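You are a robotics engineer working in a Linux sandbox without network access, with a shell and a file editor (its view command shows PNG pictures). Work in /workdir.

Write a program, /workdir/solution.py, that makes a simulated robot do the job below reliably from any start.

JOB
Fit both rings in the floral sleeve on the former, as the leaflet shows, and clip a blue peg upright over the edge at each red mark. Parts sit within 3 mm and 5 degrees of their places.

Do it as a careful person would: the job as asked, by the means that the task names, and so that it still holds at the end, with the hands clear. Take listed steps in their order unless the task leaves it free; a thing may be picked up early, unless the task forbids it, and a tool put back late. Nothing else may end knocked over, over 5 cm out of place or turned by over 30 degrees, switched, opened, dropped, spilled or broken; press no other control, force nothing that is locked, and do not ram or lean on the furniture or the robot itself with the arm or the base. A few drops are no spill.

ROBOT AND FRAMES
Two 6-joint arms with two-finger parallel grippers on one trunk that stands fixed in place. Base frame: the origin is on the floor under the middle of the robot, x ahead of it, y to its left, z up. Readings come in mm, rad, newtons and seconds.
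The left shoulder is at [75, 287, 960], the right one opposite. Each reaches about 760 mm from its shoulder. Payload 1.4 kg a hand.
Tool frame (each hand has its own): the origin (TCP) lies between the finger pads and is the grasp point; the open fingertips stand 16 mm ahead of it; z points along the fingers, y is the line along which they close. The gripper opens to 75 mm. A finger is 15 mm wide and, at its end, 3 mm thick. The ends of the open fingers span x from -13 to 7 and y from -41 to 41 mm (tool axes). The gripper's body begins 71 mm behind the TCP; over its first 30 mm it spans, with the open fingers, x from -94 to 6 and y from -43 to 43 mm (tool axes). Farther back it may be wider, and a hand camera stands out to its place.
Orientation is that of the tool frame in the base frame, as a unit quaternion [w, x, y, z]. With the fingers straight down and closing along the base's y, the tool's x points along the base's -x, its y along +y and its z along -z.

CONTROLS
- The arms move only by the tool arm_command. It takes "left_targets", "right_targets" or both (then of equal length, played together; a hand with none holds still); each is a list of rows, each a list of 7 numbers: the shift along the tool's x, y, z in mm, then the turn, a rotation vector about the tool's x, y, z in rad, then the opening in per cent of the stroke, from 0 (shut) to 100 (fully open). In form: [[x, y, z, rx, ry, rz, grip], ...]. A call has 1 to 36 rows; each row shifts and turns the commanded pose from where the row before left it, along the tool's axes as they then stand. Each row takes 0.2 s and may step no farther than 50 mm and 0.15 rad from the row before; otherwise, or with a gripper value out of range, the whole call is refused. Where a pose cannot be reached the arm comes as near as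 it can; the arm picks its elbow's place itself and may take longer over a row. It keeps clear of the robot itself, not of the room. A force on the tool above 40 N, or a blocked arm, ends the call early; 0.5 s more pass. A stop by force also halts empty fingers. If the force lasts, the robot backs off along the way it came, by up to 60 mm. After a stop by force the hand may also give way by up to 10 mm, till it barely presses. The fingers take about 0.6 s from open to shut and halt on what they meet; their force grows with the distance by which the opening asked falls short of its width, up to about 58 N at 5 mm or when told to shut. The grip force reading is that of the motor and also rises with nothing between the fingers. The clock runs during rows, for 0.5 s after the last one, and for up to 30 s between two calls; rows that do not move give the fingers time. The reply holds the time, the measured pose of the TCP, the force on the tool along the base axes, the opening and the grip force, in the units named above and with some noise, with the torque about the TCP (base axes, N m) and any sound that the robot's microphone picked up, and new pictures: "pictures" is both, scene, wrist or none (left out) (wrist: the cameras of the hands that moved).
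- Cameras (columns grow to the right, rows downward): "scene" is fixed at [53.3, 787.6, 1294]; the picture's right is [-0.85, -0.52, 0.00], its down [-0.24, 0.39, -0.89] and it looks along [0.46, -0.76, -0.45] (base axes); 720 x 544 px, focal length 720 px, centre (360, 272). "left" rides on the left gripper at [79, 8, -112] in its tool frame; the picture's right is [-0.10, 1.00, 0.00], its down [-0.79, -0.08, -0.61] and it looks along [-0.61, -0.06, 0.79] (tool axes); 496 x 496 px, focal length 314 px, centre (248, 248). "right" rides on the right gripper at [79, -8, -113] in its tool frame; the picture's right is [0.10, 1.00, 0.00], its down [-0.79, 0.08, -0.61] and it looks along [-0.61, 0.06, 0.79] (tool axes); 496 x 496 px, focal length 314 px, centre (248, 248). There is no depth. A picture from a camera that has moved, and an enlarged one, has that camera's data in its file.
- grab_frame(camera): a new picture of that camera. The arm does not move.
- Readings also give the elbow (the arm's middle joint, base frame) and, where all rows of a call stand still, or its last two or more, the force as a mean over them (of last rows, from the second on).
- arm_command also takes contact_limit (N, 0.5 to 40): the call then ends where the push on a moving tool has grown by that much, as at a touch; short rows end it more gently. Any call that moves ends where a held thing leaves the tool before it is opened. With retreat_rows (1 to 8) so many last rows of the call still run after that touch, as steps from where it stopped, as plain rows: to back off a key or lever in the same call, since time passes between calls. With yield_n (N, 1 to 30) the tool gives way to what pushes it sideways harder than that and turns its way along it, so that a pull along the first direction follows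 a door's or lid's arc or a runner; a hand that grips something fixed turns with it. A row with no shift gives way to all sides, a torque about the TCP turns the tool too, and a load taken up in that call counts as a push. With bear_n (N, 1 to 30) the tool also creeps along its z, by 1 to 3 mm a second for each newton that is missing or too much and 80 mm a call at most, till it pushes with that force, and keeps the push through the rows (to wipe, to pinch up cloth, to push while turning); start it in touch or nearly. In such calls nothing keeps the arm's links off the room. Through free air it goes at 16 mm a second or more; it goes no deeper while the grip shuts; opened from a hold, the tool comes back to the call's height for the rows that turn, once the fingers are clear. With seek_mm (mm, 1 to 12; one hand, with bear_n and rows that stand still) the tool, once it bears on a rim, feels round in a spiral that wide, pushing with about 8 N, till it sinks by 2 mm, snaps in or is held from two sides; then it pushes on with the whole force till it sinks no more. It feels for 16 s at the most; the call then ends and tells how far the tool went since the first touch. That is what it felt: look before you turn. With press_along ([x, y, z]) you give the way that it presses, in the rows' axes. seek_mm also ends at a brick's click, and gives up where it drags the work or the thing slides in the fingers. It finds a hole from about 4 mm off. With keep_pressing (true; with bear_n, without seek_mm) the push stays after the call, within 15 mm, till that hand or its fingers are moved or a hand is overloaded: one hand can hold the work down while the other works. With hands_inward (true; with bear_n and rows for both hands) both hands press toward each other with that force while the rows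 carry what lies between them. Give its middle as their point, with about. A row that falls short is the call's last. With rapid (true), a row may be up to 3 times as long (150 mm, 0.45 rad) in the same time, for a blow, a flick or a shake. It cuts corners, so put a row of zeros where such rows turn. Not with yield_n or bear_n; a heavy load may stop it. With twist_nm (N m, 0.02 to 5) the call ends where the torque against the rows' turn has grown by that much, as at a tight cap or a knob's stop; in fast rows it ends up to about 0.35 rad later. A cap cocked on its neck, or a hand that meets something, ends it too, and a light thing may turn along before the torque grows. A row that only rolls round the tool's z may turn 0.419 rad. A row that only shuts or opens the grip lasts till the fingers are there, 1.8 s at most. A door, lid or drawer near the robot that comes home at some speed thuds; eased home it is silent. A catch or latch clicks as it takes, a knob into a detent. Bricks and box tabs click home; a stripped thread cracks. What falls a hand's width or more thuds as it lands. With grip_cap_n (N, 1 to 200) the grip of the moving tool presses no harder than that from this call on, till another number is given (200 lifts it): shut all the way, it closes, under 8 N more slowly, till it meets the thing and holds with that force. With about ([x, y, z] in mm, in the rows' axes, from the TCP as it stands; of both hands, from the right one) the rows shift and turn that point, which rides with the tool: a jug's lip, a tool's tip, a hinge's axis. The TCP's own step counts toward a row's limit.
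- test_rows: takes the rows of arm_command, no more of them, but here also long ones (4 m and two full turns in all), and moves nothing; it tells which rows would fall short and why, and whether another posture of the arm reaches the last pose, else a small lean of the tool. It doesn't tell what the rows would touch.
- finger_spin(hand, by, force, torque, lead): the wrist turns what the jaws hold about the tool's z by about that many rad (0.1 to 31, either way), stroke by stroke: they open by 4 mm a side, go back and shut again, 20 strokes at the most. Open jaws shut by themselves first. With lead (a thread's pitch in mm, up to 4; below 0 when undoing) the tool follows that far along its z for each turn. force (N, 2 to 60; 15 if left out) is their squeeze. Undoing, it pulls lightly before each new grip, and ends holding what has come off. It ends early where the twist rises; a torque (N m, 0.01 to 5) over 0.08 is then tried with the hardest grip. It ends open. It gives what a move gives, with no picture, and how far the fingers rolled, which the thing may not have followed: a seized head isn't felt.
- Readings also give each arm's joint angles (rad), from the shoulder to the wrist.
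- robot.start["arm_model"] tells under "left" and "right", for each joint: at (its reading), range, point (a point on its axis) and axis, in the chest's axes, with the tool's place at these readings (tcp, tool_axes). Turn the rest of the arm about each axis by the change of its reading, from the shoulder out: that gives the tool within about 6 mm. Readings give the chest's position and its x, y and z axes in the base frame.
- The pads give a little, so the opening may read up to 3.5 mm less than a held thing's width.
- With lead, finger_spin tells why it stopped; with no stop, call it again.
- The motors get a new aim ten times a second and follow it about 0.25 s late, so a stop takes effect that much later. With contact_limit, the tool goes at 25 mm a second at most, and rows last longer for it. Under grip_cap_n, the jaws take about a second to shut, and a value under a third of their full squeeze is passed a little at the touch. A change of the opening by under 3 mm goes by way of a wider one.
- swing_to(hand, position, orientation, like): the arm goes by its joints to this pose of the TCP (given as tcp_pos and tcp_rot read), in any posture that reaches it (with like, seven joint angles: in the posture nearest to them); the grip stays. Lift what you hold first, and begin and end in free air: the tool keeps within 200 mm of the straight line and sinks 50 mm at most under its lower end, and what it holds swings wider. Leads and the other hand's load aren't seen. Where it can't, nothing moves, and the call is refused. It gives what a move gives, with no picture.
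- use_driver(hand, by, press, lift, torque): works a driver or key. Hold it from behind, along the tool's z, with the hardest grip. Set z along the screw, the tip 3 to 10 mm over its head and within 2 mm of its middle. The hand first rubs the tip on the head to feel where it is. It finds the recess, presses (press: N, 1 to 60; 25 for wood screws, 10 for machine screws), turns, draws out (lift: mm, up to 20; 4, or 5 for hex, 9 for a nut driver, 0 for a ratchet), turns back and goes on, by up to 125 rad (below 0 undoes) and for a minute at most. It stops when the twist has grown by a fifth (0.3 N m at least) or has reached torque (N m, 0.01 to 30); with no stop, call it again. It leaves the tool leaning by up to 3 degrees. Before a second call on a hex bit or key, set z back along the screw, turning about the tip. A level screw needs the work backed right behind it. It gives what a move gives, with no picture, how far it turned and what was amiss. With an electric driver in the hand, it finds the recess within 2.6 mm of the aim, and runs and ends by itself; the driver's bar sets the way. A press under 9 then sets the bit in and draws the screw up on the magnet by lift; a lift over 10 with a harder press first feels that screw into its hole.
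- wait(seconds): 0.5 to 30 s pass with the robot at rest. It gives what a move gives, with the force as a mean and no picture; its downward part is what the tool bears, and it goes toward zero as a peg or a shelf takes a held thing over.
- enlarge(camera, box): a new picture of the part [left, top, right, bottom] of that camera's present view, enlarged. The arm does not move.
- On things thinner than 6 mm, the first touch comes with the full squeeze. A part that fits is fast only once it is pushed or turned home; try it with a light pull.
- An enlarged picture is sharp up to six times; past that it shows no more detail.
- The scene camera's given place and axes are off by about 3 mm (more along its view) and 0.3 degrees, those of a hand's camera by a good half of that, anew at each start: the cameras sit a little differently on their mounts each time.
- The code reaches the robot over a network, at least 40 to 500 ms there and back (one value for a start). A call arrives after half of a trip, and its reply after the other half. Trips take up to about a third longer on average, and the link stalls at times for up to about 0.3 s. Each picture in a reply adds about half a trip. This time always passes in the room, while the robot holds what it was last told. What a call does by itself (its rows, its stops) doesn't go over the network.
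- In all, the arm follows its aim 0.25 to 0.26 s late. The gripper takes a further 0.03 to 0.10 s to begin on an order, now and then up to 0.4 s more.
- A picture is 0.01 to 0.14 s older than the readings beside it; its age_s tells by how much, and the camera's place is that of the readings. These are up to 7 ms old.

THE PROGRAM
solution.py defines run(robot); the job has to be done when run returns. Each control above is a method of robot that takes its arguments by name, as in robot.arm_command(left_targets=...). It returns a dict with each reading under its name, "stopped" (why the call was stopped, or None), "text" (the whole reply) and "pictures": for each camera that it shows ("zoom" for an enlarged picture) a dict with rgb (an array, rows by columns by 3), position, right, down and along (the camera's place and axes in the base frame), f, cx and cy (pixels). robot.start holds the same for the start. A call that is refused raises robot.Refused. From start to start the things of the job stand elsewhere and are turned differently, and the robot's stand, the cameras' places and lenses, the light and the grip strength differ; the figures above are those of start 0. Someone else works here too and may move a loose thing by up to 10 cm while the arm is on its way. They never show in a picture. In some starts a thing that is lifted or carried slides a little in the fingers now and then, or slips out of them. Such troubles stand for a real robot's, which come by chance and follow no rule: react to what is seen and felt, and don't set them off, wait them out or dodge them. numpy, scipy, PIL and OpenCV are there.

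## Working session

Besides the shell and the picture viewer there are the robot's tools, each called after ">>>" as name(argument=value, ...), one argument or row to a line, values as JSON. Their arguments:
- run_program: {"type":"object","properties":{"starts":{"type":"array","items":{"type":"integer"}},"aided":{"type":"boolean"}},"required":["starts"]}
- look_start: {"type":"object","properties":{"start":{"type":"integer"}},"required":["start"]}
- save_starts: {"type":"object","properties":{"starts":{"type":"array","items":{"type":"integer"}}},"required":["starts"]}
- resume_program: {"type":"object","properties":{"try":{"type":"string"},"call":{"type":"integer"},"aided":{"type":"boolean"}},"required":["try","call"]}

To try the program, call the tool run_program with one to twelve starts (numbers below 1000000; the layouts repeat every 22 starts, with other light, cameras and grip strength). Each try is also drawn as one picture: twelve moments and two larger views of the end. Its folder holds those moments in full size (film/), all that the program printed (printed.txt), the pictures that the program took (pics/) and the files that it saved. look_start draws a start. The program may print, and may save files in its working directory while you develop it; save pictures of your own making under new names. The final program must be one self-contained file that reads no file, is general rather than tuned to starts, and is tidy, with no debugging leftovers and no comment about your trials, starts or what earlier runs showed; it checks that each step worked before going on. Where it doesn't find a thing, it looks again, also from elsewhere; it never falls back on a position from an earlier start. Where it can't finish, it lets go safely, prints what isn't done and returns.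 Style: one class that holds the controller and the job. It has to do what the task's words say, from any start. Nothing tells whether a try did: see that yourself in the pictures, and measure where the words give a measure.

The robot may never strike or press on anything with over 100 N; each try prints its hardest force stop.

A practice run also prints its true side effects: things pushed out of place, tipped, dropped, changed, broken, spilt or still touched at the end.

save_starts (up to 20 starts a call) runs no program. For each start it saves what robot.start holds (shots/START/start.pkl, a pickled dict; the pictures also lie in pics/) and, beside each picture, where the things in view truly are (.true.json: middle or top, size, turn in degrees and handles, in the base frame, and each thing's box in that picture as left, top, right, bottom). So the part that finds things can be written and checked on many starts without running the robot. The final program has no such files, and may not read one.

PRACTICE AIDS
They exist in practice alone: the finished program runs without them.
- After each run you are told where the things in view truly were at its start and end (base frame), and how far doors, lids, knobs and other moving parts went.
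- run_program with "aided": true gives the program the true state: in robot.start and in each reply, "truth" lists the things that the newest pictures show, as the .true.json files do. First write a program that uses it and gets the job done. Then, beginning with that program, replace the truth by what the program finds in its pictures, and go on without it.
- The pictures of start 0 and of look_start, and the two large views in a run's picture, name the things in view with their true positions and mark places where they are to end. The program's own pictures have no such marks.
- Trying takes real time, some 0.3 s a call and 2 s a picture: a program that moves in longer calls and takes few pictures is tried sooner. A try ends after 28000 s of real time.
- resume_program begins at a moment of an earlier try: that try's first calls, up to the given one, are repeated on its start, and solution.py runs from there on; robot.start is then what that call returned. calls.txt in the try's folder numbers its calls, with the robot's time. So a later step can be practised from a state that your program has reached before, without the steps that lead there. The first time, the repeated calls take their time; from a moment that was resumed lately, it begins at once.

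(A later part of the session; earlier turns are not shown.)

```bash
cd /workdir && cat core.py
```

```text
from kit import *

HANDS = ('left', 'right')
STROKE = 75.0
FRICTION = np.array([5, 13, 10, 10, 5.5, 4.5]) * 1e-3    # how far each joint trails its command, rad
ROUGHNESS = np.array([2, 2.5, 4, 2, 1.5, 1.5]) * 1e-3    # how exactly a joint can be set, rad
PLAY = np.array([4, 1, 1, 1, 2, 2]) * 1e-3               # half the play between motor and link, rad
STIFFNESS = np.array([80, 80, 80, 10, 10, 10]) * 1e3       # of each joint, N mm per rad
JOINT_SETS = [np.array(s, bool) for s in product((0, 1), repeat=6)][1:]
BOARD_HEIGHT = 750.0                                     # a first guess at a table top; the pictures correct it
NAMES = {'plain': 'plain ring', 'sleeve': 'sleeve', 'spoked': 'spoked ring'}
STATION = 140 * DEG                                      # where on the edge the pegs are put on
BASE_TOUCH = {'left': np.array([-22, 61, -75]) * DEG, 'right': np.array([32, 57, 75]) * DEG}   # heading, tilt, roll
BASE_PRESS, BASE_DRAG = 5.0, 1.3                         # N on either side of the former's base


class Trouble(Exception):
    """A step did not work."""


def other(hand):
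    return HANDS[hand == 'left']


def found(item, share=0.7, count=25):
    return item.seen >= count and item.share >= share


class Job:
    def __init__(self, robot):
        self.robot = robot
        self.readings = dict(robot.start)
        self.board = np.eye(4)
        self.world = {}
        self.arms = {}
        for hand in HANDS:
            chain = calibrate_chain(make_chain(robot.start, hand))
            self.arms[hand] = Rec(chain=chain, q=chain.at, aim=chain.at, lag=np.outer(FRICTION, [-1, 1]),
                                  way=np.zeros(6), play=np.zeros(6), travel=np.zeros(6), grip=100.0,
                                  rows=[], sightings=[], held=None, load=None, lens=make_view(robot.start['pictures'][hand]))
        self.note(robot.start)
        for arm in self.arms.values():
            arm.mount = inv(forward(arm.chain, arm.q)[0]) @ arm.lens.pose

    # ------------------------------------------------------------ readings and their errors

    def note(self, reply):
        """Takes in a reply; the joint readings are sharpened with the tool's finer position."""
        self.readings.update(reply)
        for hand, arm in self.arms.items():
            q = np.array(self.readings[hand + '_joint angles'])[JOINTS]
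            w, x, y, z = self.readings[hand + '_tcp_rot']
            read = pose(self.readings[hand + '_tcp_pos'], Rotation.from_quat([x, y, z, w]).as_matrix())
            tool, jacobian = forward(arm.chain, q)
            weight = 1 / spread(0.12, 0.05)
            a = jacobian * weight[:, None]
            q = q + np.linalg.solve(a.T @ a + np.eye(6) / 0.5e-3 ** 2, a.T @ (offset(read, tool) * weight))
            change = q - arm.q
            arm.play = np.clip(arm.play + change / PLAY, -1, 1)
            arm.travel = arm.travel + np.where(np.abs(change) > 0.8e-3, np.abs(change), 0)
            arm.q = q
        return reply

    def width(self, hand):
        return self.readings[hand + '_grip_width']

    def posture(self, hand, q, play=None):
        """The tool's pose as read (board frame), and the terms in which the reading's error is modelled."""
        arm = self.arms[hand]
        tool, jacobian = forward(arm.chain, q)
        base = carry(tool[:3, 3] - arm.chain.points[0])
        own = np.kron(np.eye(2), tool[:3, :3])
        load = (carry(tool[:3, :3] @ [-44, 0, -120]) @ jacobian)[2] / 500
        terms = np.c_[jacobian * 2.5 * DEG, base * spread(15, 2), own * spread(3, 1), jacobian * load * DEG,
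                      jacobian * (q - arm.chain.at) * 0.7 * DEG, jacobian * PLAY * (arm.play if play is None else play)]
        to_board = np.kron(np.eye(2), self.board[:3, :3].T)
        return Rec(q=q, pose=inv(self.board) @ tool, terms=to_board @ terms, jacobian=to_board @ jacobian,
                   travel=arm.travel + np.abs(q - arm.q))

    @staticmethod
    def stacked(postures):
        return Rec(**{key: np.array([vars(p)[key] for p in postures]) for key in ('q', 'terms', 'jacobian', 'travel')})

    @staticmethod
    def kinship(a, b):
        """Covariance of the reading errors between two stacks of postures."""
        near = np.exp(-0.5 * ((a.q[:, None] - b.q) ** 2).sum(2) / 0.6 ** 2)
        recent = np.exp(-np.abs(a.travel[:, None] - b.travel) / 0.02) * (0.3 * PLAY) ** 2
        out = (a.jacobian[:, None] * recent[:, :, None]) @ b.jacobian.transpose(0, 2, 1)
        out = (out + near[:, :, None, None] * doubt(1.5, 0.3)).transpose(0, 2, 1, 3).reshape(6 * len(a.q), -1)
        return out + a.terms.reshape(len(out), -1) @ b.terms.reshape(6 * len(b.q), -1).T

    def learn(self, hand, tool, point, unsure):
        """Adds a sighting of where the tool truly is, with the covariance that it has about that point."""
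        arm = self.arms[hand]
        here = self.posture(hand, arm.q)
        lever = carry(tool[:3, 3] - point)
        here.error, here.doubt = offset(tool, here.pose), lever @ unsure @ lever.T + doubt(0.1, 0.03)
        if len(arm.sightings) >= 40:
            qs = np.array([s.q for s in arm.sightings] + [arm.q])
            gaps = np.linalg.norm(qs[:, None] - qs, axis=2) + np.tril(np.full((len(qs),) * 2, 99.0))
            del arm.sightings[gaps.min(1)[:-4].argmin()]
        arm.sightings.append(here)
        arm.stack = self.stacked(arm.sightings)
        arm.precision = np.linalg.inv(self.kinship(arm.stack, arm.stack) + block_diag(*[s.doubt for s in arm.sightings]))
        arm.weights = arm.precision @ np.concatenate([s.error for s in arm.sightings])

    def truly(self, hand, here):
        arm = self.arms[hand]
        return nudge(here.pose, self.kinship(self.stacked([here]), arm.stack) @ arm.weights) if arm.sightings else here.pose

    def tool(self, hand):
        """The tool's true pose in the board's frame."""
        return self.truly(hand, self.posture(hand, self.arms[hand].q))

    def tool_doubt(self, hand, point):
        """The covariance of the tool's pose, about that point."""
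        arm = self.arms[hand]
        here = self.posture(hand, arm.q)
        unsure = self.kinship(self.stacked([here]), self.stacked([here]))
        if arm.sightings:
            link = self.kinship(self.stacked([here]), arm.stack)
            unsure = unsure - link @ arm.precision @ link.T
        lever = carry(point - self.truly(hand, here)[:3, 3])
        return lever @ unsure @ lever.T

    def solve(self, hand, goal, rounds=2):
        """Joint readings at which the tool truly stands at the goal, with the reach and joint room to spare."""
        chain = self.arms[hand].chain
        read = goal
        for _ in range(rounds):
            here = self.posture(hand, inverse(chain, self.board @ read)[0], np.zeros(6))
            read = goal @ inv(self.truly(hand, here)) @ here.pose
        return inverse(chain, self.board @ read)

    # ------------------------------------------------------------ planning

    def shoulder(self, hand):
        return apply(inv(self.board), self.arms[hand].chain.points[0])

    def reaches(self, hand, *goals, spare=9.0):
        for goal in goals:
            _, reach, room = self.solve(hand, goal, 1)
            if reach < spare or room < spare / 200:
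                return False
        return True

    def leaned(self, hand, goal, pivot):
        """The goal, with the fingers tipped up about the pivot no more than the arm's reach asks for."""
        for extra in np.arange(0, 20, 1.0) * DEG:
            result = about(pivot, -goal[:3, 1] * extra) @ goal
            if self.reaches(hand, result, spare=7):
                return result
        raise Trouble('a place is out of reach')

    def clearance(self, hand, tool, width, *touched):
        """How near the hand comes there to the table and to the things that it is not meant to touch."""
        camera = self.arms[hand].mount[:3, 3] + list(product((-11, 11), repeat=3))
        points, body = apply(tool, np.r_[hand_points(width), camera]), thing(hand_body(width), tool)
        near = [item for name, item in self.world.items() if name not in touched]
        corners = np.concatenate([apply(item.pose, solid.bounds) for item in near for solid in item.solids])
        return min([points[:, 2].min() + 12, gap(body, corners)] + [gap(item, points) for item in near])

    def vantage(self, hand, target, aside=0.0, distance=330.0, dip=40 * DEG):
        """A pose from which the hand's camera sees the target, below its fingers."""
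        heading = bearing(target - self.shoulder(hand)) + aside
        axes = tool_axes(heading, 65 * DEG - dip)
        for far in np.arange(distance, 700, 15):
            eye = target + far * (np.sin(dip) * Z - np.cos(dip) * spoke(heading))
            goal = pose(eye - axes @ self.arms[hand].mount[:3, 3], axes)
            if self.reaches(hand, goal, spare=20):
                return goal
        raise Trouble('no place to look from')

    # ------------------------------------------------------------ moving

    def line_up(self, hand, aims):
        """Lines up rows that command these joint angles, a row or more each."""
        arm = self.arms[hand]
        aims, last = list(aims), forward(arm.chain, arm.aim)[0]
        while aims:
            here = forward(arm.chain, aims[0])[0]
            step = inv(last) @ here
            row = np.r_[step[:3, 3], rotvec(step[:3, :3]), arm.grip]
            if np.linalg.norm(row[:3]) > 49 or np.linalg.norm(row[3:6]) > 0.148:
                aims.insert(0, (arm.aim + aims[0]) / 2)
            else:
                arm.rows.append(row)
                last, arm.aim = here, aims.pop(0)

    def play(self, **options):
        """Runs the rows that are lined up, those of both arms together."""
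        busy = {hand: arm for hand, arm in self.arms.items() if arm.rows}
        while any(arm.rows for arm in busy.values()):
            count = min(36, max(len(arm.rows) for arm in busy.values()))
            targets = {}
            for hand, arm in busy.items():
                rows, arm.rows = (arm.rows + [np.r_[np.zeros(6), arm.grip]] * count)[:count], arm.rows[count:]
                targets[hand + '_targets'] = np.array(rows).tolist()
            reply = self.note(self.robot.arm_command(**targets, **options))
            self.debug_send(busy, count)
            if reply['stopped']:
                self.debug('STOP', reply['text'])
                for hand, arm in busy.items():
                    arm.rows = []
                    self.swing(hand, arm.q)
                raise Trouble(f'an arm was stopped: {reply["stopped"]}')

    def swing(self, hand, q):
        """Goes to these joint angles by swing_to, which also fixes what the arm is commanded to."""
        arm = self.arms[hand]
        goal = forward(arm.chain, q)[0]
        x, y, z, w = Rotation.from_matrix(goal[:3, :3]).as_quat()
        self.note(self.robot.swing_to(hand=hand, position=goal[:3, 3].tolist(), orientation=[w, x, y, z],
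                                      like=np.insert(q, 2, 0.0).tolist()))
        arm.aim = q

    def led(self, hand, way_points):
        """Aims that bring the joints through the way points, each led by its friction."""
        arm = self.arms[hand]
        last, lead, aims = arm.q, arm.aim - arm.q, []
        for q in way_points:
            change = q - last
            going = np.abs(change) > 0.3e-3
            arm.way = np.where(going, np.sign(change), arm.way)
            lead = np.where(going, arm.lag[np.arange(6), (change > 0).astype(int)], lead)
            aims.append(np.clip(q + lead, *arm.chain.limits.T))
            last = q
        return np.array(aims)

    def follow(self, hand, way_points, pace, now=True):
        """Runs through joint way points; pace is mm a row. If not now, the move goes with the other arm's next."""
        arm = self.arms[hand]
        last, steps = arm.q, []
        for q in way_points:
            count = int(np.linalg.norm((forward(arm.chain, q)[1] @ (q - last))[:3]) / pace * 0.9) + 1
            steps += list(np.linspace(last, q, count + 1)[1:])
            last = q
        self.line_up(hand, self.led(hand, steps))
        if now:
            self.play()

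    def go(self, hand, *goals, pace=42.0, now=True):
        """Moves along straight lines through the goals."""
        last, way_points = self.tool(hand), []
        for goal in goals:
            step = offset(goal, last)
            count = int(max(np.linalg.norm(step[:3]) / 42, np.linalg.norm(step[3:]) / 0.125)) + 1
            way_points += [self.solve(hand, nudge(last, step * (k + 1) / count))[0] for k in range(count)]
            last = goal
        self.debug_go(hand, goals, way_points)
        self.follow(hand, way_points, pace, now)

    def rise(self, hand, height, pace=12.0):
        """Moves straight up or down with the three joints that work in the arm's upright plane."""
        arm = self.arms[hand]
        tool = self.tool(hand)
        heights = np.linspace(0, height, int(abs(height) / pace) + 2)
        qs = np.array([self.solve(hand, raised(tool, h))[0] for h in heights])
        self.follow(hand, arm.q + (qs[1:] - qs[0]) * [0, 1, 1, 1, 0, 0], pace)

    def settle(self, hand, goal, within, point=(0, 0, 0), axes=np.eye(3), tries=5):
        """Brings a point of the tool to its goal by small moves of few joints; within is a spread along the axes."""
        arm = self.arms[hand]
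        scale = np.kron(np.eye(2), axes.T) / within[:, None]
        for attempt in range(tries + 1):
            tool = self.tool(hand)
            error = scale @ offset(goal @ pose(point), tool @ pose(point))
            if np.abs(error).max() < 1 or attempt == tries:
                self.debug_settled(hand, attempt, error * within)
                return np.abs(error).max() < 1
            rates = scale @ carry(tool[:3, :3] @ point) @ self.posture(hand, arm.q).jacobian
            options = []
            for used in JOINT_SETS:
                change = np.zeros(6)
                a = rates[:, used]
                change[used] = np.linalg.solve(a.T @ a + np.eye(used.sum()) / 0.1 ** 2, a.T @ error)
                rough = ROUGHNESS * used * np.where(change * arm.way < 0, 0.5, 0.35)
                options.append((((error - rates @ change) ** 2).sum() + ((rates * rough) ** 2).sum(), change))
            change = min(options, key=lambda option: option[0])[1]
            change += PLAY * (np.sign(change) - arm.play) * (change != 0) * [1, 0, 0, 0, 0, 0]
            began = arm.q
            self.follow(hand, [arm.q + change], pace=8.0)
            done = arm.q - began
            side = (np.arange(6), (change > 0).astype(int))
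            short = np.clip(change - done, -4e-3, 4e-3) * (np.abs(change) > 0.3e-3)
            arm.lag[side] = np.clip(arm.lag[side] + 0.4 * short, -2.2 * FRICTION, 2.2 * FRICTION)
            self.debug_settle(hand, error, change, done)

    def set_grip(self, hand, width, **options):
        arm = self.arms[hand]
        arm.grip = float(np.clip(100 * width / STROKE, 0, 100))
        self.line_up(hand, [arm.aim])
        self.play(**options)

    # ------------------------------------------------------------ looking

    def snap(self, hand, point=None, size=None):
        """A new picture of that hand's camera; with a point, enlarged to show that size around it."""
        if point is None:
            return make_view(self.note(self.robot.grab_frame(camera=hand))['pictures'][hand])
        arm = self.arms[hand]
        camera = self.tool(hand) @ arm.mount
        half = np.clip(arm.lens.f * size / 2 / apply(inv(camera), point)[2], arm.lens.size.min() / 12, arm.lens.size.min() / 2)
        middle = np.clip(project(arm.lens, camera, point), half, arm.lens.size - half)
        box = [int(n) for n in np.r_[middle - half, middle + half]]
        return make_view(self.note(self.robot.enlarge(camera=hand, box=box))['pictures']['zoom'])

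    def camera(self, hand):
        """That hand's camera as expected, with what rides in front of it."""
        arm = self.arms[hand]
        place = self.tool(hand) @ arm.mount
        screens = [thing(hand_solids(self.width(hand)), np.eye(4))] + [arm.load] * (arm.held is not None)
        return Rec(pose=place, doubt=self.tool_doubt(hand, place[:3, 3]) + doubt(0.5, 0.15),
                   screens=[reframed(s, inv(arm.mount)) for s in screens])

    def carried(self, hand):
        """What that hand holds, in the board's frame."""
        return reframed(self.arms[hand].load, self.tool(hand))

    def match(self, hand, view, camera, things):
        """Fits the named things to a picture; the other things only hide."""
        screens = [item for name, item in self.world.items() if name not in things]
        screens.append(thing(hand_solids(self.width(other(hand)) + 2), self.tool(other(hand))))
        result = fit(view, camera, list(things.values()), screens)
        result.things = dict(zip(things, result.things))
        return result

    def look(self, hand, point=None, size=None, view=None):
        """Takes a picture and learns from it where the hands, the things and what is held truly are."""
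        arm = self.arms[hand]
        view = view or self.snap(hand, point, size)
        things = {name: moved(item, item.pose, item.doubt + item.slack) for name, item in self.world.items()}
        result = self.match(hand, view, self.camera(hand), things)
        self.debug_look(hand, view, result)
        result.view, result.good = view, result.score > 0.42
        if result.good:
            self.learn(hand, result.camera.pose @ inv(arm.mount), result.camera.pose[:3, 3], result.camera.doubt)
        for name, item in result.things.items():
            if result.good and found(item, 0.55):
                self.world[name] = item
            else:
                self.world[name].seen, self.world[name].share = item.seen, item.share * result.good
        result.camera.doubt = np.zeros((6, 6))
        result.camera.screens = result.camera.screens[:1]
        for holder in HANDS:
            if self.arms[holder].held is not None and (result.good or holder == hand):
                self.track(holder, hand, result)
        return result

    def track(self, holder, hand, result):
        """Finds what a hand holds in a picture, and shares out the news between the hand's pose and its hold."""
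        arm = self.arms[holder]
        load = self.carried(holder)
        load.doubt = load.doubt + load.slack
        if holder == hand:
            camera = moved(result.camera, self.tool(hand) @ arm.mount)
            before = load.doubt
        else:
            camera = result.camera
            before = load.doubt + self.tool_doubt(holder, load.pose[:3, 3]) + doubt(0.2, 0.1)
        outcome = self.match(hand, result.view, camera, {'load': moved(load, load.pose, before)})
        self.debug_look(hand, result.view, outcome, load)
        seen = outcome.things['load']
        if found(seen, 0.55):
            if holder != hand:
                self.learn(holder, seen.pose @ inv(arm.load.pose), seen.pose[:3, 3], seen.doubt + load.doubt)
                gain = load.doubt @ np.linalg.inv(before)
                seen.doubt = load.doubt - gain @ (before - seen.doubt) @ gain.T
            arm.load = reframed(seen, inv(self.tool(holder)))
        arm.load.seen, arm.load.share = seen.seen, seen.share

    def calibrate_camera(self, hand, view):
        """Finds where the camera sits on its mount from the open fingers in its picture."""
        arm = self.arms[hand]
        camera = Rec(pose=arm.mount, doubt=doubt(2.5, 0), screens=[])
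        result = fit(view, camera, [thing(finger_contours(self.width(hand)), np.eye(4))])
        self.debug('mount', hand, result.camera.pose[:3, 3], arm.mount[:3, 3], result.score)
        if found(result.things[0]):
            arm.mount = result.camera.pose
        return found(result.things[0])
```

```bash
cd /workdir && cat job.py
```

```text
    # ------------------------------------------------------------ finding things

    def furnish(self):
        """The kit as it is laid out on its board."""
        flat = doubt([0.3, 0.3, 0], [0, 0, 0.2])
        self.world = {'board': thing(board_solids(), np.eye(4)),
                      'former': thing(former_solids(), np.eye(4), doubt([0.5, 0.5, 0], [0, 0, 1]), flat),
                      'plain': thing(ring_solids(False), pose(PLAIN_REST), doubt([1, 1, 0], 0), flat),
                      'spoked': thing(ring_solids(True), pose(SPOKED_REST), doubt([1, 1, 0], [0, 0, 1]), flat)}
        self.world.update({slot: thing(peg_solids(PEG_ON_RAIL), racked_peg(slot)) for slot in range(9)})

    def board_from(self, hand, view):
        """Looks for the board in a picture, beginning at its row of blue pegs."""
        arm = self.arms[hand]
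        eye = forward(arm.chain, arm.q)[0] @ arm.mount
        rack = np.mean(PEG_SLOTS, 0)
        for pixels in blue_patches(view):
            points = cast(view, eye, pixels, BOARD_HEIGHT + rack[2])
            along = np.linalg.eigh(np.cov(points[:, :2].T))[1][:, 1]
            ends = np.percentile(points[:, :2] @ along, [1, 99])
            if not 150 < ends[1] - ends[0] < 450:
                continue
            middle = points.mean(0) + np.r_[along, 0] * (ends.mean() - points.mean(0)[:2] @ along)
            facing = wrap(bearing(along) + np.pi / 2, np.pi)
            for yaw in facing + np.array([0, -7, 7, 180]) * DEG:
                place = inv(pose(middle, yaw=yaw) @ pose(-rack)) @ eye
                lever = carry(place[:3, 3] - rack)
                camera = Rec(pose=place, doubt=lever @ doubt(12, 3) @ lever.T, screens=self.camera(hand).screens)
                result = fit(view, camera, list(self.world.values()))
                self.debug_look(hand, view, result)
                if found(result.things[0], 0.72, 200) and found(result.things[1], 0.8, 150):
                    yaw = yaw_of(eye @ inv(result.camera.pose))
                    self.board = pose(eye[:3, 3], yaw=yaw) @ pose(-result.camera.pose[:3, 3])
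                    self.learn(hand, result.camera.pose @ inv(arm.mount), result.camera.pose[:3, 3], result.camera.doubt)
                    return True
        return False

    def register(self, hand):
        """Ties the second arm's readings to the board; its first picture may lie far from where it is expected."""
        arm = self.arms[hand]
        for aside, distance in ((0, 480), (-15, 420), (15, 520)):
            self.go(hand, self.vantage(hand, np.array([-40, 0, 40.0]), aside * DEG, distance))
            view, camera = self.snap(hand), self.camera(hand)
            for pan, nod in sorted(product((0, -6, 6), (0, -6, 6)), key=np.linalg.norm):
                seed = moved(camera, camera.pose @ pose(axes=turn(np.array([nod, pan, 0]) * DEG)))
                result = self.match(hand, view, seed, self.world)
                self.debug_look(hand, view, result)
                if found(result.things['board'], 0.72, 150) and found(result.things['former'], 0.8, 200):
                    self.learn(hand, result.camera.pose @ inv(arm.mount), result.camera.pose[:3, 3], result.camera.doubt)
                    return view
        raise Trouble(f'the {hand} camera does not find the board')

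    def survey(self):
        """Finds the board, and ties both arms to it."""
        def scan(hand, y, heading):
            place = pose([330, y, BOARD_HEIGHT + 280], tool_axes(heading * DEG, 15 * DEG))
            self.swing(hand, inverse(self.arms[hand].chain, place)[0])
            return self.snap(hand)

        self.furnish()
        calibrated = self.calibrate_camera('left', scan('left', 330, 0))
        for y, heading in ((-300, 10), (-340, 25), (-380, -5), (-200, 25), (-200, -15)):
            view = scan('right', y, heading)
            self.calibrate_camera('right', view)
            if self.board_from('right', view):
                break
        else:
            raise Trouble('the board is not found')
        view = self.register('left')
        if not calibrated:
            self.calibrate_camera('left', view)
        self.world['sleeve'] = thing(sleeve_solids(), pose([0, 190, 0]), doubt([3, 3, 0], 0), doubt([0.3, 0.3, 0], 0))
        self.locate('left', 'sleeve')

    def sweep(self, hand, name, sight, radius):
        """Searches a picture for a thing that is not where it was, within that radius."""
        item = self.world[name]
        grid = np.array(list(product(np.arange(-radius, radius + 1, 45.0), repeat=2)))
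        best = None
        for x, y in grid[np.argsort(np.linalg.norm(grid, axis=1))]:
            height, unsure = (0, doubt([18, 18, 0], 0)) if name == 'sleeve' else (9, doubt([18, 18, 6], [3, 3, 0]))
            place = item.pose[:3, 3] * [1, 1, 0] + [x, y, height]
            if np.hypot(x, y) > radius + 15 or np.hypot(*place[:2]) < 90:
                continue
            for yaw in np.array([0, 40, 80] if name == 'spoked' else [0]) * DEG:
                seed = moved(item, pose(place, yaw=yaw_of(item.pose) + yaw), unsure + doubt(0, [0, 0, 10 * (name == 'spoked')]))
                trial = self.match(hand, sight.view, sight.camera, {name: seed})
                if found(trial.things[name], 0.7, 100) and (best is None or trial.score > best.score):
                    best = trial
            if best and best.things[name].share > 0.93:
                break
        if best:
            self.debug_look(hand, sight.view, best)
            self.world[name] = best.things[name]
        return best is not None

    def locate(self, hand, name):
        """Looks at a loose thing, and for it if it has been moved."""
        for aside, distance, radius in ((0, 400, 135), (20, 470, 180), (-20, 520, 270)):
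            target = self.world[name].pose[:3, 3] * [1, 1, 0] + Z * 40
            self.go(hand, self.vantage(hand, target, aside * DEG, distance, 45 * DEG))
            sight = self.look(hand)
            if sight.good and (found(self.world[name], 0.85, 100) or self.sweep(hand, name, sight, radius)):
                return
        raise Trouble(f'the {NAMES[name]} is not found')

    # ------------------------------------------------------------ picking up and setting down

    def take(self, hand, name, grasp, width):
        """Comes down on a thing from above, looks whether it is still there, and shuts the fingers on it."""
        arm = self.arms[hand]
        arm.grip = 100 * width / STROKE
        before = self.world[name].pose
        self.go(hand, raised(grasp, max(self.tool(hand)[2, 3] - grasp[2, 3] - 60, 130)), raised(grasp, 55))
        for height in (22, 0):
            self.look(hand)
            item = self.world[name]
            if not found(item, 0.62) or np.linalg.norm(item.pose[:3, 3] - before[:3, 3]) > 8:
                self.go(hand, raised(grasp, 130))
                raise Trouble(f'the {NAMES[name]} has moved')
            goal = raised(pose(item.pose[:3, 3] - before[:3, 3]) @ grasp, height)
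            if height:
                self.go(hand, goal, pace=20)
        self.settle(hand, raised(goal, 18), spread([2, 1.5, 6], 2), CORNER, tool_axes(bearing(goal[:3, 1]) - np.pi / 2, 0))
        self.rise(hand, goal[2, 3] - self.tool(hand)[2, 3] + 1)
        self.settle(hand, goal, spread([2, 1.5, 1], 1.5), CORNER, tool_axes(bearing(goal[:3, 1]) - np.pi / 2, 0), tries=3)
        self.set_grip(hand, 0)
        self.debug('grip', self.width(hand), self.readings[hand + '_finger_force'])
        tool = self.tool(hand)
        sideways = ((apply(tool, CORNER) - apply(goal, CORNER)) @ tool[:3, 1]) * tool[:3, 1]
        item = self.world.pop(name)
        arm.held, arm.load = name, reframed(moved(item, pose(sideways) @ item.pose), inv(tool))
        arm.load.slack = doubt(0.3, 0.3)
        self.unsure_hold(hand)

    def unsure_hold(self, hand, shift=1.0, turn_deg=3.0):
        """Allows for the held thing having slid or turned between the finger tips."""
        load = self.arms[hand].load
        lever = carry(load.pose[:3, 3] - CORNER)
        load.doubt = lever @ doubt(shift, turn_deg) @ lever.T

    def let_go(self, hand, width):
        arm = self.arms[hand]
        name, item = arm.held, self.carried(hand)
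        self.set_grip(hand, width)
        self.world[name], arm.held, arm.load = item, None, None

    def holding(self, hand, place):
        """The tool's pose that puts a round thing that it holds upright there, without turning it round."""
        load = self.carried(hand)
        upright = turn(np.cross(load.pose[:3, 2], Z)) @ load.pose[:3, :3]
        return pose(place, upright) @ inv(self.arms[hand].load.pose)

    def watch(self, hand, point, size, own=True):
        """Looks at what the hand holds with the other hand's camera and with its own."""
        load, sightings = self.arms[hand].held, []
        for eye in [hand] * own + [other(hand)]:
            self.look(eye, *((None, None) if eye == hand else (point, size)))
            sightings.append(found(self.arms[hand].load, 0.55))
        if not any(sightings):
            raise Trouble(f'the {NAMES.get(load, "peg")} is not in the fingers')

    def rim_plan(self, hand, name, radius, height, depth, lowest, steepest):
        """A pinch on a round thing's edge, and the heading with which it can be brought down on the former."""
        facing = bearing(-self.shoulder(hand))
        tilts = np.arange(30, 80, 2) * DEG
        options = [(next((t for t in tilts if self.reaches(hand, rim_pinch(radius, lowest + height, depth, h, -1, t), spare=14)), 9), h)
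                   for h in facing - np.array([35, 30, 25, 20]) * DEG]
        need, heading = min(options)
        place = self.world[name].pose
        best = None
        for tilt in np.arange(min(need, steepest), steepest + 1e-3, 3 * DEG):
            for aside in np.array([0, -12, 12, -24, 24, -36, -48, -60]) * DEG:
                toward = bearing(place[:3, 3] - self.shoulder(hand)) - yaw_of(place)
                grasp = place @ rim_pinch(radius, height, depth, toward - 12 * DEG + aside, -1, tilt)
                if self.reaches(hand, grasp, raised(grasp, 55)):
                    room = min(self.clearance(hand, grasp, 22, name), 6)
                    if best is None or room > best[0] + 0.5:
                        best = room, grasp, tilt
            if best and best[0] >= 6:
                break
        if best is None or best[0] < 0.5:
            raise Trouble(f'the {NAMES[name]} cannot be reached')
        self.debug('plan', name, need / DEG, heading / DEG, best[0], best[2] / DEG)
        return best[1], heading

    def lower_round(self, hand, heading, height):
        """Carries the held ring or sleeve over the former's posts and down round them to that height."""
        arm = self.arms[hand]

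        def stage(z, pitch):
            tool = self.holding(hand, self.world['former'].pose[:3, 3] + Z * z)
            tool = about(self.world['former'].pose[:3, 3], Z * wrap(heading + np.pi / 2 - bearing(tool[:3, 1]))) @ tool
            return self.leaned(hand, tool, apply(tool, arm.load.pose[:3, 3]))

        above = POST_TOP + 35
        start = self.carried(hand).pose[:3, 3]
        self.rise(hand, 25)
        self.go(hand, self.leaned(hand, raised(self.tool(hand), above - start[2] - 25), start + Z * above), stage(above, 0))
        self.unsure_hold(hand, 1.5, 5)
        self.watch(hand, np.array([0, 0, 150.0]), 420)
        self.go(hand, stage(above - 15, 0), stage(100, 0), stage(height + 12, 0), pace=25)
        for attempt in range(5):
            self.watch(hand, np.array([0, 0, 60.0]), 260, own=attempt == 0)
            goal = stage(height, 0)
            error = offset(goal @ arm.load.pose, self.carried(hand).pose)
            self.debug('lower', error[:3], error[3:] / DEG)
            if np.hypot(*error[:2]) < 1.3 and abs(error[2]) < 2 and np.hypot(*error[3:5]) < 1 * DEG:
                break
            self.settle(hand, goal, spread([0.7, 0.7, 1.2], [0.6, 0.6, 3]), arm.load.pose[:3, 3])

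    # ------------------------------------------------------------ the rings and the sleeve

    def on_former(self, name, height):
        """How far a thing lies from its place on the former, and how far it leans."""
        place = self.world[name].pose
        error = place[:3, 3] - self.world['former'].pose[:3, 3] - Z * height
        self.debug('placed', name, error, lean_of(place) / DEG, self.world[name].seen, self.world[name].share)
        return np.hypot(*error[:2]), error[2], lean_of(place)

    def fit_plain_ring(self):
        self.go('right', self.vantage('right', Z * 80, 28 * DEG, 420))
        self.look('right')
        self.locate('left', 'plain')
        grasp, heading = self.rim_plan('left', 'plain', RING, 0, 5, STEP_TOP + 7, 58 * DEG)
        self.take('left', 'plain', grasp, 22)
        self.lower_round('left', heading, STEP_TOP + 7.5)
        self.let_go('left', 9)
        self.go('left', self.leaned('left', raised(self.tool('left'), 140), self.tool('left')[:3, 3] + Z * 140), pace=30)
        self.world['plain'] = moved(self.world['plain'], raised(self.world['former'].pose, LEDGE + WIRE + 1), doubt([1, 1, 2], [1.5, 1.5, 0]))
        self.look('right', Z * 30, 220)
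        self.on_former('plain', LEDGE + WIRE)

    def fit_sleeve(self):
        self.locate('left', 'sleeve')
        grasp, heading = self.rim_plan('left', 'sleeve', SLEEVE - 0.3, SLEEVE_HEIGHT, 8, LEDGE + 10, 72 * DEG)
        self.take('left', 'sleeve', grasp, 16)
        self.lower_round('left', heading, LEDGE + 9)
        self.rise('left', LEDGE - 3 - self.carried('left').pose[2, 3], pace=4)
        self.watch('left', Z * 70, 260, own=False)
        self.let_go('left', 12)
        self.rise('left', 25)
        self.world['sleeve'].doubt = doubt([1, 1, 1], [1, 1, 0])
        self.look('right', Z * 70, 260)
        self.on_former('sleeve', LEDGE)

    def fit_spoked_ring(self):
        hand = 'right'
        arm = self.arms[hand]
        self.go('left', self.vantage('left', Z * RIM, -8 * DEG, 400, 36 * DEG))
        self.look('left')
        self.locate(hand, 'spoked')
        rest, seat = self.world['spoked'].pose, raised(self.world['former'].pose, SEAT)
        seat = seat @ pose(yaw=120 * DEG * round((yaw_of(rest) - yaw_of(seat)) / (120 * DEG)))
        facing = bearing(-self.shoulder(hand)) - yaw_of(seat)
        holds = (pinch(Z * 3.0, facing + aside * DEG, tilt * DEG) for tilt in range(25, 63) for aside in (-5, 0, -10, -15))
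        hold = next((h for h in holds if self.reaches(hand, rest @ h, raised(seat @ h, 10))
                     and self.clearance(hand, rest @ h, 54, 'spoked') > 1), None)
        if hold is None:
            raise Trouble('the spoked ring cannot be brought to the former')
        self.debug('hold', np.arccos(-hold[2, 2]) / DEG, self.clearance(hand, rest @ hold, 54, 'spoked'))
        self.take(hand, 'spoked', rest @ hold, 54)

        def stage(z):
            middle = (self.world['former'].pose[:3, 3] + apply(self.world['sleeve'].pose, Z * SLEEVE_HEIGHT)) / 2
            place = pose([*middle[:2], SEAT + z], seat[:3, :3])
            return self.leaned(hand, place @ inv(arm.load.pose), place[:3, 3])

        self.rise(hand, 25)
        self.go(hand, raised(self.tool(hand), SEAT + 25 - rest[2, 3]), stage(45), stage(24))
        self.unsure_hold(hand, 1.5, 3)
        for attempt in range(5):
            self.watch(hand, Z * RIM, 220, own=attempt == 0)
            error = offset(stage(12) @ arm.load.pose, self.carried(hand).pose)
            self.debug('lower', error[:3], error[3:] / DEG)
            if np.hypot(*error[:2]) < 1.2 and abs(error[2]) < 3 and np.linalg.norm(error[3:]) < 1.5 * DEG:
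                break
            self.settle(hand, stage(12), spread([0.7, 0.7, 2], 0.8), arm.load.pose[:3, 3])
        self.rise(hand, SEAT - 4 - self.carried(hand).pose[2, 3], pace=4)
        self.watch(hand, Z * RIM, 220, own=False)
        self.let_go(hand, 52)
        self.rise(hand, 30)
        self.world['spoked'].doubt = doubt(1, 1)
        self.world['sleeve'].doubt = doubt([1, 1, 0.5], [0.5, 0.5, 0])
        self.look('left', Z * RIM, 220)
        self.on_former('spoked', SEAT)
        self.on_former('sleeve', LEDGE)
```

```bash
cd /workdir && cat pegs.py dev.py build.py m1.py m4.py reach3.py; cat m2.py m3.py
```

```text
    # ------------------------------------------------------------ the pegs

    def mark_angle(self, mark):
        return yaw_of(self.world['spoked'].pose) + MARKS[mark]

    def peg_place(self, angle):
        """The pose of a peg that is clipped over the edge at that bearing from the ring's middle."""
        sleeve = self.world['sleeve'].pose
        x, y, _ = apply(inv(sleeve), self.world['spoked'].pose[:3, 3] + RING * spoke(angle))
        out = bearing((x, y))
        wall = apply(sleeve, SLEEVE * spoke(out) + Z * SLEEVE_HEIGHT)
        return pose(wall + Z * PEG_RISE, turn(Z * (out + yaw_of(sleeve))) @ turn(Y * PEG_ON_RAIL / 2))

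    def least_tilt(self, hand, poses):
        """The least tilt at which the arm reaches all the poses that a function of the tilt gives."""
        for tilt in np.arange(20, 84, 1.5) * DEG:
            if self.reaches(hand, *poses(tilt), spare=14):
                return tilt
        raise Trouble('a place is out of reach')

    def pick_peg(self, slot, tilt, askew):
        hand = 'right'
        arm = self.arms[hand]
        arm.grip = 100 * 24 / STROKE
        grasp = self.world[slot].pose @ pinch(Z * PEG_GRIP, askew - np.pi / 2, tilt)
        between = pinch(np.array([-160, -60, 215.0]), -15 * DEG, tilt)
        self.go(hand, between, raised(grasp, 70), raised(grasp, 22))
        self.look(hand)
        axes = self.world[slot].pose[:3, :3]
        self.settle(hand, raised(grasp, 22), spread([2, 1.2, 6], 1.5), CORNER, axes)
        self.rise(hand, grasp[2, 3] - self.tool(hand)[2, 3])
        self.settle(hand, grasp, spread([1.5, 1.2, 1.2], 1.5), CORNER, axes, tries=3)
        self.look(hand)
        self.set_grip(hand, 0)
        self.debug('grip', self.width(hand), self.readings[hand + '_finger_force'])
        rest = self.world.pop(slot).pose
        hold = inv(self.tool(hand)) @ rest @ pose(Z * PEG_GRIP, yaw=askew)
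        hold[1, 3] = 0
        arm.held, arm.load = slot, thing(peg_solids(PEG_OPEN), hold @ pose(-Z * PEG_GRIP), slack=doubt(0.3, 0.3))
        self.unsure_hold(hand)
        self.rise(hand, 24)
        self.look(hand, self.carried(hand).pose[:3, 3], 120)
        self.debug('hold', (inv(arm.load.pose) @ pose(CORNER))[:3, 3], rotvec((inv(arm.load.pose) @ inv(pinch(Z, -np.pi / 2, tilt)))[:3, :3]) / DEG)
        self.go(hand, raised(self.tool(hand), 45), between)

    def clip_peg(self, mark):
        hand = 'right'
        arm = self.arms[hand]

        def stage(z):
            return raised(self.peg_place(self.mark_angle(mark)), z) @ inv(arm.load.pose)

        def error(z):
            place = raised(self.peg_place(self.mark_angle(mark)), z)
            e = offset(np.eye(4), inv(place) @ self.carried(hand).pose)
            self.debug('peg error', e[:3], e[3:] / DEG)
            return e

        self.go(hand, stage(36), stage(24))
        self.unsure_hold(hand, 0.7, 1.5)
        for attempt in range(4):
            self.watch(hand, self.peg_place(self.mark_angle(mark))[:3, 3] * [0.5, 0.5, 0.9], 200, own=attempt == 0)
            within = spread([0.9, 1.2, 4], [1.5, 1.5, 2.5])
            if (np.abs(error(24)) < within).all():
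                break
            self.settle(hand, stage(24), 0.7 * within, apply(arm.load.pose, -Z * 25), self.carried(hand).pose[:3, :3])
        self.rise(hand, stage(0)[2, 3] - self.tool(hand)[2, 3], pace=5)
        self.watch(hand, self.peg_place(self.mark_angle(mark))[:3, 3] * [0.5, 0.5, 0.9], 200)
        error(0)
        self.settle(hand, stage(0), spread([1.2, 1.2, 1.0], 2), arm.load.pose[:3, 3], self.carried(hand).pose[:3, :3], tries=2)
        name = arm.held
        self.let_go(hand, 24)
        self.world[name] = thing(peg_solids(PEG_ON_RAIL), self.world[name].pose, doubt(1, 3), doubt(0.2, 0.3))
        self.rise(hand, 22)
        self.inspect(name, mark)

    def inspect(self, name, mark):
        place = self.peg_place(self.mark_angle(mark))
        self.look('right', place[:3, 3], 160)
        self.look('left', place[:3, 3] * [0.5, 0.5, 0.9], 200)
        e = offset(inv(self.peg_place(self.mark_angle(mark))) @ self.world[name].pose, np.eye(4))
        self.debug('peg placed', e[:3], e[3:] / DEG, self.world[name].share)
        self.on_former('spoked', SEAT)
        self.on_former('sleeve', LEDGE)

    def shade(self):
        """The names of the former and of all that is on it."""
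        return [name for name, item in self.world.items() if name != 'board' and np.hypot(*item.pose[:2, 3]) < 90]

    def base_touch(self, hand, angle):
        """The tool's pose with the shut fingertips against the former's base, at that bearing."""
        heading, tilt, roll = BASE_TOUCH[hand]
        axes = tool_axes(heading, tilt, roll)
        tips = np.array(list(product((6.5, -10), (-4, 4), (16,)))) @ axes.T
        place = spoke(angle) * BASE - tips[(tips @ spoke(angle)).argmin()] * [1, 1, 0] + Z * (9.5 - tips[:, 2].min())
        return pose(self.world['former'].pose[:3, 3] * [1, 1, 0] + place, axes)

    def roll_former(self, angle):
        """Turns the former by its base, between the fingertips of both hands."""
        middles = {'left': 90 * DEG, 'right': 270 * DEG}
        arcs = {hand: middles[hand] + np.linspace(-angle / 2, angle / 2, int(abs(angle) / (4 * DEG)) + 2) for hand in HANDS}

        def off(hand, index, out, back):
            return pose(spoke(arcs[hand][index]) * out) @ self.base_touch(hand, arcs[hand][index]) @ pose(-Z * back)

        for hand in HANDS:
            self.arms[hand].grip = 0.0
            self.go(hand, *self.way_round(hand), off(hand, 0, 25, 120), off(hand, 0, 10, 30), now=False)
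        self.play()
        for hand in HANDS:
            if np.trace(self.tool_doubt(hand, self.tool(hand)[:3, 3])[:3, :3]) > 1.2 ** 2:
                self.look(hand)
            self.go(hand, off(hand, 0, 5, 0), pace=10, now=False)
        self.play()
        for hand in HANDS:
            self.settle(hand, off(hand, 0, 5, 0), spread([4, 4, 2.5], 3), CORNER, tries=2)
        for hand in HANDS:
            arc = np.r_[[arcs[hand][0]] * 4, arcs[hand], [arcs[hand][-1]] * 4]
            press = np.r_[0, 0.33, 0.67, 1, np.ones(len(arcs[hand])), 1, 0.67, 0.33, 0] * BASE_PRESS
            drag = np.r_[np.zeros(5), np.ones(len(arcs[hand]) - 1), 0.5, np.zeros(3)] * BASE_DRAG * np.sign(angle)
            qs = [self.solve(hand, self.base_touch(hand, a))[0] for a in arc]
            forces = -press[:, None] * spoke(arc) + drag[:, None] * spoke(arc + np.pi / 2)
            aims = self.led(hand, qs) + [self.yielding(hand, q, force) for q, force in zip(qs, forces)]
            self.line_up(hand, aims)
        if self.verbose:
            rest = {h: self.arms[h].rows for h in HANDS}
            for lo, hi in ((0, 5), (5, 10), (10, 16), (16, 99)):
                for h in HANDS: self.arms[h].rows = rest[h][lo:hi]
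                self.play()
                for h in HANDS:
                    tip = apply(self.tool(h), CORNER)
                    self.debug('  tip', h, np.hypot(*tip[:2]), bearing(tip) / DEG, tip[2], self.readings[h + '_contact_force'])
        self.play()
        return {hand: [off(hand, -1, 10, 10), off(hand, -1, 25, 120)] for hand in HANDS}

    def yielding(self, hand, q, force):
        """How far the joints give way when the fingertips push with that force."""
        here = self.posture(hand, q)
        return force @ (carry(here.pose[:3, :3] @ CORNER) @ here.jacobian)[:3] / STIFFNESS

    def way_round(self, hand):
        tool = self.tool(hand)
        if np.hypot(*tool[:2, 3]) > 140:
            return []
        side = 1 if hand == 'left' else -1
        return [pose([-170, 90 * side, 230], tool_axes(-35 * side * DEG, 50 * DEG, -35 * side * DEG))]

    def find_turn(self, hand, expected):
        """Measures how far the former has turned, with all that is on it."""
        axis = self.world['former'].pose[:3, 3]
        names = self.shade()
        before = {name: self.world[name] for name in names}
        view, best = self.snap(hand, Z * 100, 260), None
        for angle in expected * np.array([1, 0.8, 0.6, 0.4, 0.2, 0]):
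            seeds = {name: moved(item, about(axis, Z * angle) @ item.pose, doubt([1, 1, 0.5], [0.5, 0.5, 3.5 * (name != 'sleeve')]))
                     for name, item in before.items()}
            self.world.update(seeds)
            trial = self.match(hand, view, self.camera(hand), {name: self.world[name] for name in ('board', 'former', 'sleeve', 'spoked')})
            self.debug_look(hand, view, trial)
            if best is None or trial.score > best.score:
                best = trial
            if found(trial.things['spoked'], 0.85):
                break
        angle = wrap(yaw_of(best.things['spoked'].pose) - yaw_of(before['spoked'].pose))
        for name, item in before.items():
            self.world[name] = moved(item, about(axis, Z * angle) @ item.pose, doubt(1, [1, 1, 1.5 * (name != 'sleeve')]))
        self.look(hand, view=view)
        self.debug('turned', angle / DEG, 'former', self.world['former'].pose[:3, 3], yaw_of(self.world['former'].pose) / DEG, yaw_of(self.world['spoked'].pose) / DEG)
        self.on_former('spoked', SEAT)
        self.on_former('sleeve', LEDGE)
import pickle, base64, zlib, time as _time, traceback
from PIL import Image as _Image
np.set_printoptions(precision=2, suppress=True, linewidth=220)
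_n=[0]
_log=open('log.txt','w',buffering=1)
def _debug(self,*a):
    print(f'[{self.robot.count} t{self.readings.get("time_s",0):.0f}]',*[round(float(x),2) if isinstance(x,(float,np.floating)) else x for x in a],file=_log)
Job.debug=_debug
_last=[None,None]
def _debug_look(self, hand, view, result, load=None):
    if load is None or _last[0] is not view:
        _n[0]+=1; _last[0]=view; _last[1]=view.rgb.copy()
    im=_last[1]
    if result.edges is not None:
        for p,h in zip(result.edges.pixel.round().astype(int),result.edges.hit): im[p[1],p[0]]=((0,255,0) if load is None else (255,255,0)) if h else (255,0,255)
    _Image.fromarray(im[::-1,::-1]).save(f'L{_n[0]:03d}_{hand[0]}.jpg',quality=90,subsampling=0)
    items=result.things.items() if isinstance(result.things,dict) else zip(self.world,result.things)
    e=offset(result.camera.pose@inv(self.arms[hand].mount),self.tool(hand)) if load is None else offset(result.things['load'].pose,load.pose)
    self.debug(f'  L{_n[0]}{hand[0]} sc{result.score:.2f} {e[:3].round(1)}{(e[3:]/DEG).round(1)}',' '.join(f'{k}:{t.seen}/{t.share:.2f}' for k,t in items if t.seen and (isinstance(k,str) or t.doubt.any())))
Job.debug_look=_debug_look
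Job.verbose=False
def _debug_settle(self,hand,error,change,done):
    if self.verbose: self.debug('    s',error.round(1),(change*1000).round(1),(done*1000).round(1))
Job.debug_settle=_debug_settle
Job.debug_settled=lambda self,hand,n,e: self.debug('   settled',n,e[:3].round(1),(e[3:]/DEG).round(1))
def _debug_go(self,hand,goals,qs):
    p=[self.solve(hand,g)[1:] for g in goals]
    if min(x[0] for x in p)<3 or min(x[1] for x in p)<0.0: self.debug('UNREACH',hand,np.array(p).round(2).tolist())
    if self.world and self.arms[hand].sightings and len(qs)>3:
        c=[self.clearance(hand,self.truly(hand,self.posture(hand,q)),self.arms[hand].grip*0.75) for q in qs[1:-1]]
        if min(c)<12: self.debug('NEAR',hand,np.round(c).astype(int).tolist())
Job.debug_go=_debug_go
_sends=open('sends.txt','w',buffering=1)
def _debug_send(self,busy,n):
    for hand,a in busy.items(): print(self.robot.count,int(hand=='right'),n,self.readings['time_s'],*a.aim.round(5),*a.q.round(5),*self.readings[hand+'_contact_force'],*self.readings[hand+'_ft_torque'],file=_sends)
Job.debug_send=_debug_send
class Counted:
    def __init__(s,robot,count=0): s._r=robot; s.count=count; s.start=robot.start; s.Refused=robot.Refused; s.truth={}
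    def __getattr__(s,n):
        f=getattr(s._r,n)
        def g(*a,**k):
            s.count+=1
            return f(*a,**k)
        return g
def save(j,tag):
    d=dict(vars(j)); r=d.pop('robot'); d['readings']={k:v for k,v in d['readings'].items() if k not in('pictures','truth')}
    for a in j.arms.values(): a.lens=Rec(f=a.lens.f,centre=a.lens.centre,size=a.lens.size)
    open(f'state_{r.count}_{tag}.pkl','wb').write(pickle.dumps((r.count,d))); j.debug('=== saved',tag)
def restore(robot,blob):
    count,d=pickle.loads(zlib.decompress(base64.b64decode(blob)))
    j=Job.__new__(Job); vars(j).update(d); j.robot=Counted(robot,count)
    for a in j.arms.values(): a.rows=[]
    return j
def begin(robot):
    return restore(robot,STATE) if STATE else Job(Counted(robot))
import sys,re,base64,zlib
# usage: build.py main.py [state.pkl]
files=['vis.py','arm.py','kit.py','core.py','job.py','pegs.py','dev.py',sys.argv[1]]
parts=[open(f).read() for f in files]
out=parts[0]
for f,p in zip(files[1:],parts[1:]):
    p=re.sub(r'^from (vis|arm|kit|core|job) import \*\n','',p,flags=re.M)
    out+=p if f in('job.py','pegs.py') else '\n\n'+p.lstrip('\n')
out+='\nSTATE=%r\n'%(base64.b64encode(zlib.compress(open(sys.argv[2],'rb').read())).decode() if len(sys.argv)>2 else '')
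open('solution.py','w').write(out)
def run(robot):
    j=begin(robot)
    for step in ('survey','fit_plain_ring','fit_sleeve','fit_spoked_ring'):
        getattr(j,step)(); save(j,step)
def run(robot):
    j=begin(robot); j.verbose=True
    j.world['former']=thing(former_solids(),j.world['former'].pose,j.world['former'].doubt,j.world['former'].slack)
    del j.world['plain']; BASE_TOUCH['right'][0]=40*DEG
    j.go('right',raised(j.tool('right'),30))
    for k in range(3):
        if k==2: j.verbose=False
        away=j.roll_former(-40*DEG)
        j.go('left',*away['left'],j.vantage('left', Z * RIM, -8 * DEG, 400, 36 * DEG),now=False)
        j.go('right',*away['right'])
        j.find_turn('left',-40*DEG); save(j,'turn')
from kit import *
import pickle,sys
st=pickle.load(open('shots/4/start.pkl','rb'))
ch={h:calibrate_chain(make_chain(st,h)) for h in ('left','right')}
def ok(h,B,*Ts,sp=14):
    for T in Ts:
        q,s,room=inverse(ch[h],B@T)
        if s<sp or room<0.07: return False
    return True
def rng(h,B,f,sp=14):
    ts=[t for t in range(0,86) if ok(h,B,*f(t*DEG),sp=sp)]
    return f'{ts[0]:2d}-{ts[-1]:2d}' if ts else '  -  '
for Fm in [(634,40),(684,40),(634,-10),(634,-60),(684,-60),(534,-110),(584,-110),(684,-110)]:
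    B=pose([*Fm,752]); print(Fm)
    for h in ch:
        def place(az,sg):
            P=pose(yaw=az*DEG)@pose([75,0,RIM+PEG_RISE],turn(Y*5*DEG))
            return lambda t:[raised(P,z)@pinch(Z*PEG_GRIP,sg*np.pi/2,t) for z in(0,25)]
        print(' ',h[0],'placeA',' '.join(f'{az}:{rng(h,B,place(az,-1))}' for az in (60,80,90,100,110,120,130,140,150,160,180)))
        print(' ',h[0],'placeB',' '.join(f'{az}:{rng(h,B,place(az,1))}' for az in (200,220,240,260,280,300)))
        for sg,n in((-1,'A'),(1,'B')):
            print(' ',h[0],'pick'+n,' ',' '.join(f'{s}:{rng(h,B,lambda t:[raised(racked_peg(s),z)@pinch(Z*PEG_GRIP,sg*85*DEG,t) for z in(0,40)])}' for s in range(9)))
        print(' ',h[0],'post  ',' '.join(f'{az}:{rng(h,B,lambda t:[pinch(40*spoke(az*DEG)+Z*z,(az-180)*DEG,t) for z in(120,150)])}' for az in range(100,270,20)))
def run(robot):
    j=begin(robot); j.verbose=True
    j.world['former']=thing(former_solids(),j.world['former'].pose,j.world['former'].doubt,j.world['former'].slack)
    del j.world['plain']
    j.go('right',raised(j.tool('right'),30))
    j.turn_former(150*DEG,-40*DEG,16,200); save(j,'turn0')
    def cycle(slot,askew):
        mark=int(np.argmin([abs(wrap(j.mark_angle(m)-STATION)) for m in range(9)]))
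        place=j.peg_place(j.mark_angle(mark))
        tilt=j.least_tilt('right',lambda t:[raised(place,25)@pinch(Z*PEG_GRIP,-np.pi/2,t)])
        j.debug('tilt',tilt/DEG)
        j.pick_peg(slot,tilt,askew*DEG); save(j,'picked')
        j.clip_peg(mark); save(j,'clipped')
        j.turn_former(j.mark_angle(mark),-40*DEG,30,30)
        j.inspect(slot,mark); save(j,'turned')
    cycle(8,5)
    cycle(7,15)
K=np.array([80,80,80,10,10,10.])
def run(robot):
    j=begin(robot); j.verbose=True; h='right'; arm=j.arms[h]
    j.world['former']=thing(former_solids(),j.world['former'].pose,j.world['former'].doubt,j.world['former'].slack)
    del j.world['plain']
    axis=j.world['former'].pose[:3,3]
    def arc(t,n=2):
        first=pose(j.world['spoked'].pose[:3,3])@pinch(Z*3.0,42*DEG,t)
        return [about(first[:3,3]*0+j.world['spoked'].pose[:3,3],Z*a)@first for a in np.linspace(0,-40*DEG,n)]
    tilt=j.least_tilt(h,arc); j.debug('tilt',tilt/DEG); path=arc(tilt,9)
    up=j.leaned(h,raised(path[0],40),path[0][:3,3]+40*Z)
    j.go(h,j.leaned(h,raised(path[0],30),path[0][:3,3]+30*Z))
    j.swing(h,arm.q)
    j.debug('swing e',(arm.aim-arm.q)*1000)
    def step(d,tag,rest=0):
        q=arm.q; j.send(h,[arm.aim+np.array(d)*1e-3],rest); j.debug(tag,np.array(d).round(1),'dq',((arm.q-q)*1000).round(1),'e',((arm.aim-arm.q)*1000).round(1))
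    def wait():
        q=arm.q; j.note(j.robot.wait(seconds=0.5)); j.debug('wait',((arm.q-q)*1000).round(1))
    wait(); wait()
    for k in (0,1,2,3,4,5):
        d=np.eye(6)[k]
        step(d*25,'big'); wait()
        for _ in range(3): step(d*3,'small')
        step(-d*(2*FRICTION[k]*1000+5),'rev'); wait()
        for _ in range(2): step(-d*3,'small')
    j.go(h,raised(path[0],20)); j.look(h)
    j.settle(h,raised(path[0],20),spread([1.5,1.5,5],1.2),CORNER)
    j.rise(h,path[0][2,3]-j.tool(h)[2,3])
    j.settle(h,path[0],spread([1.5,1.5,1.5],1.2),CORNER,tries=2)
    j.set_grip(h,0); j.debug('grip',j.width(h)); save(j,'hub')
    def lead(q,P,T):
        tool,J=forward(arm.chain,q); J=carry(tool[:3,:3]@CORNER)@J
        return (J[2]*-P/1000+J[5]*-T)/K
    def report(tag):
        r=j.note(j.robot.wait(seconds=0.5)); e=offset(j.tool(h),t0)
        j.debug(tag,'F',r[h+'_contact_force'],r[h+'_ft_torque'],'tool',e[:3],e[3:]/DEG,'e',((arm.aim-arm.q)*1000).round(1))
    q0=arm.q.copy(); t0=j.tool(h)
    report('P0')
    for P in (2,4,6):
        j.send(h,[q0+lead(q0,P,0)]*2); report(f'P{P}')
    j.look('left',Z*100,260)
    qs=np.array([j.solve(h,p)[0] for p in path]); qs=qs-qs[0]+q0
    for k in (2,4,6,8):
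        before=j.tool(h)
        j.send(h,[q+lead(q,6,0.5) for q in np.linspace(qs[k-2],qs[k],6)[1:]]); report(f'turn{k}')
        turned=rotvec((j.tool(h)@inv(before))[:3,:3])[2]
        for name in j.shade():
            item=j.world[name]; j.world[name]=moved(item,about(axis,Z*turned*(0.5 if name=='former' else 1))@item.pose,doubt([1,1,1.5],[1,1,3*(name!='sleeve')]))
        j.look('left',Z*100,260)
        j.debug('former',j.world['former'].pose[:3,3],lean_of(j.world['former'].pose)/DEG,yaw_of(j.world['former'].pose)/DEG,yaw_of(j.world['spoked'].pose)/DEG)
        j.on_former('spoked',SEAT)
    q=arm.q.copy()
    j.send(h,[q+lead(q,3,0),q+lead(q,1,0)]); report('relax')
    j.set_grip(h,52); j.rise(h,20); j.look('left',Z*100,260)
    j.debug('former',j.world['former'].pose[:3,3],yaw_of(j.world['former'].pose)/DEG,yaw_of(j.world['spoked'].pose)/DEG)
    j.on_former('spoked',SEAT); j.on_former('sleeve',LEDGE); save(j,'turned')
```

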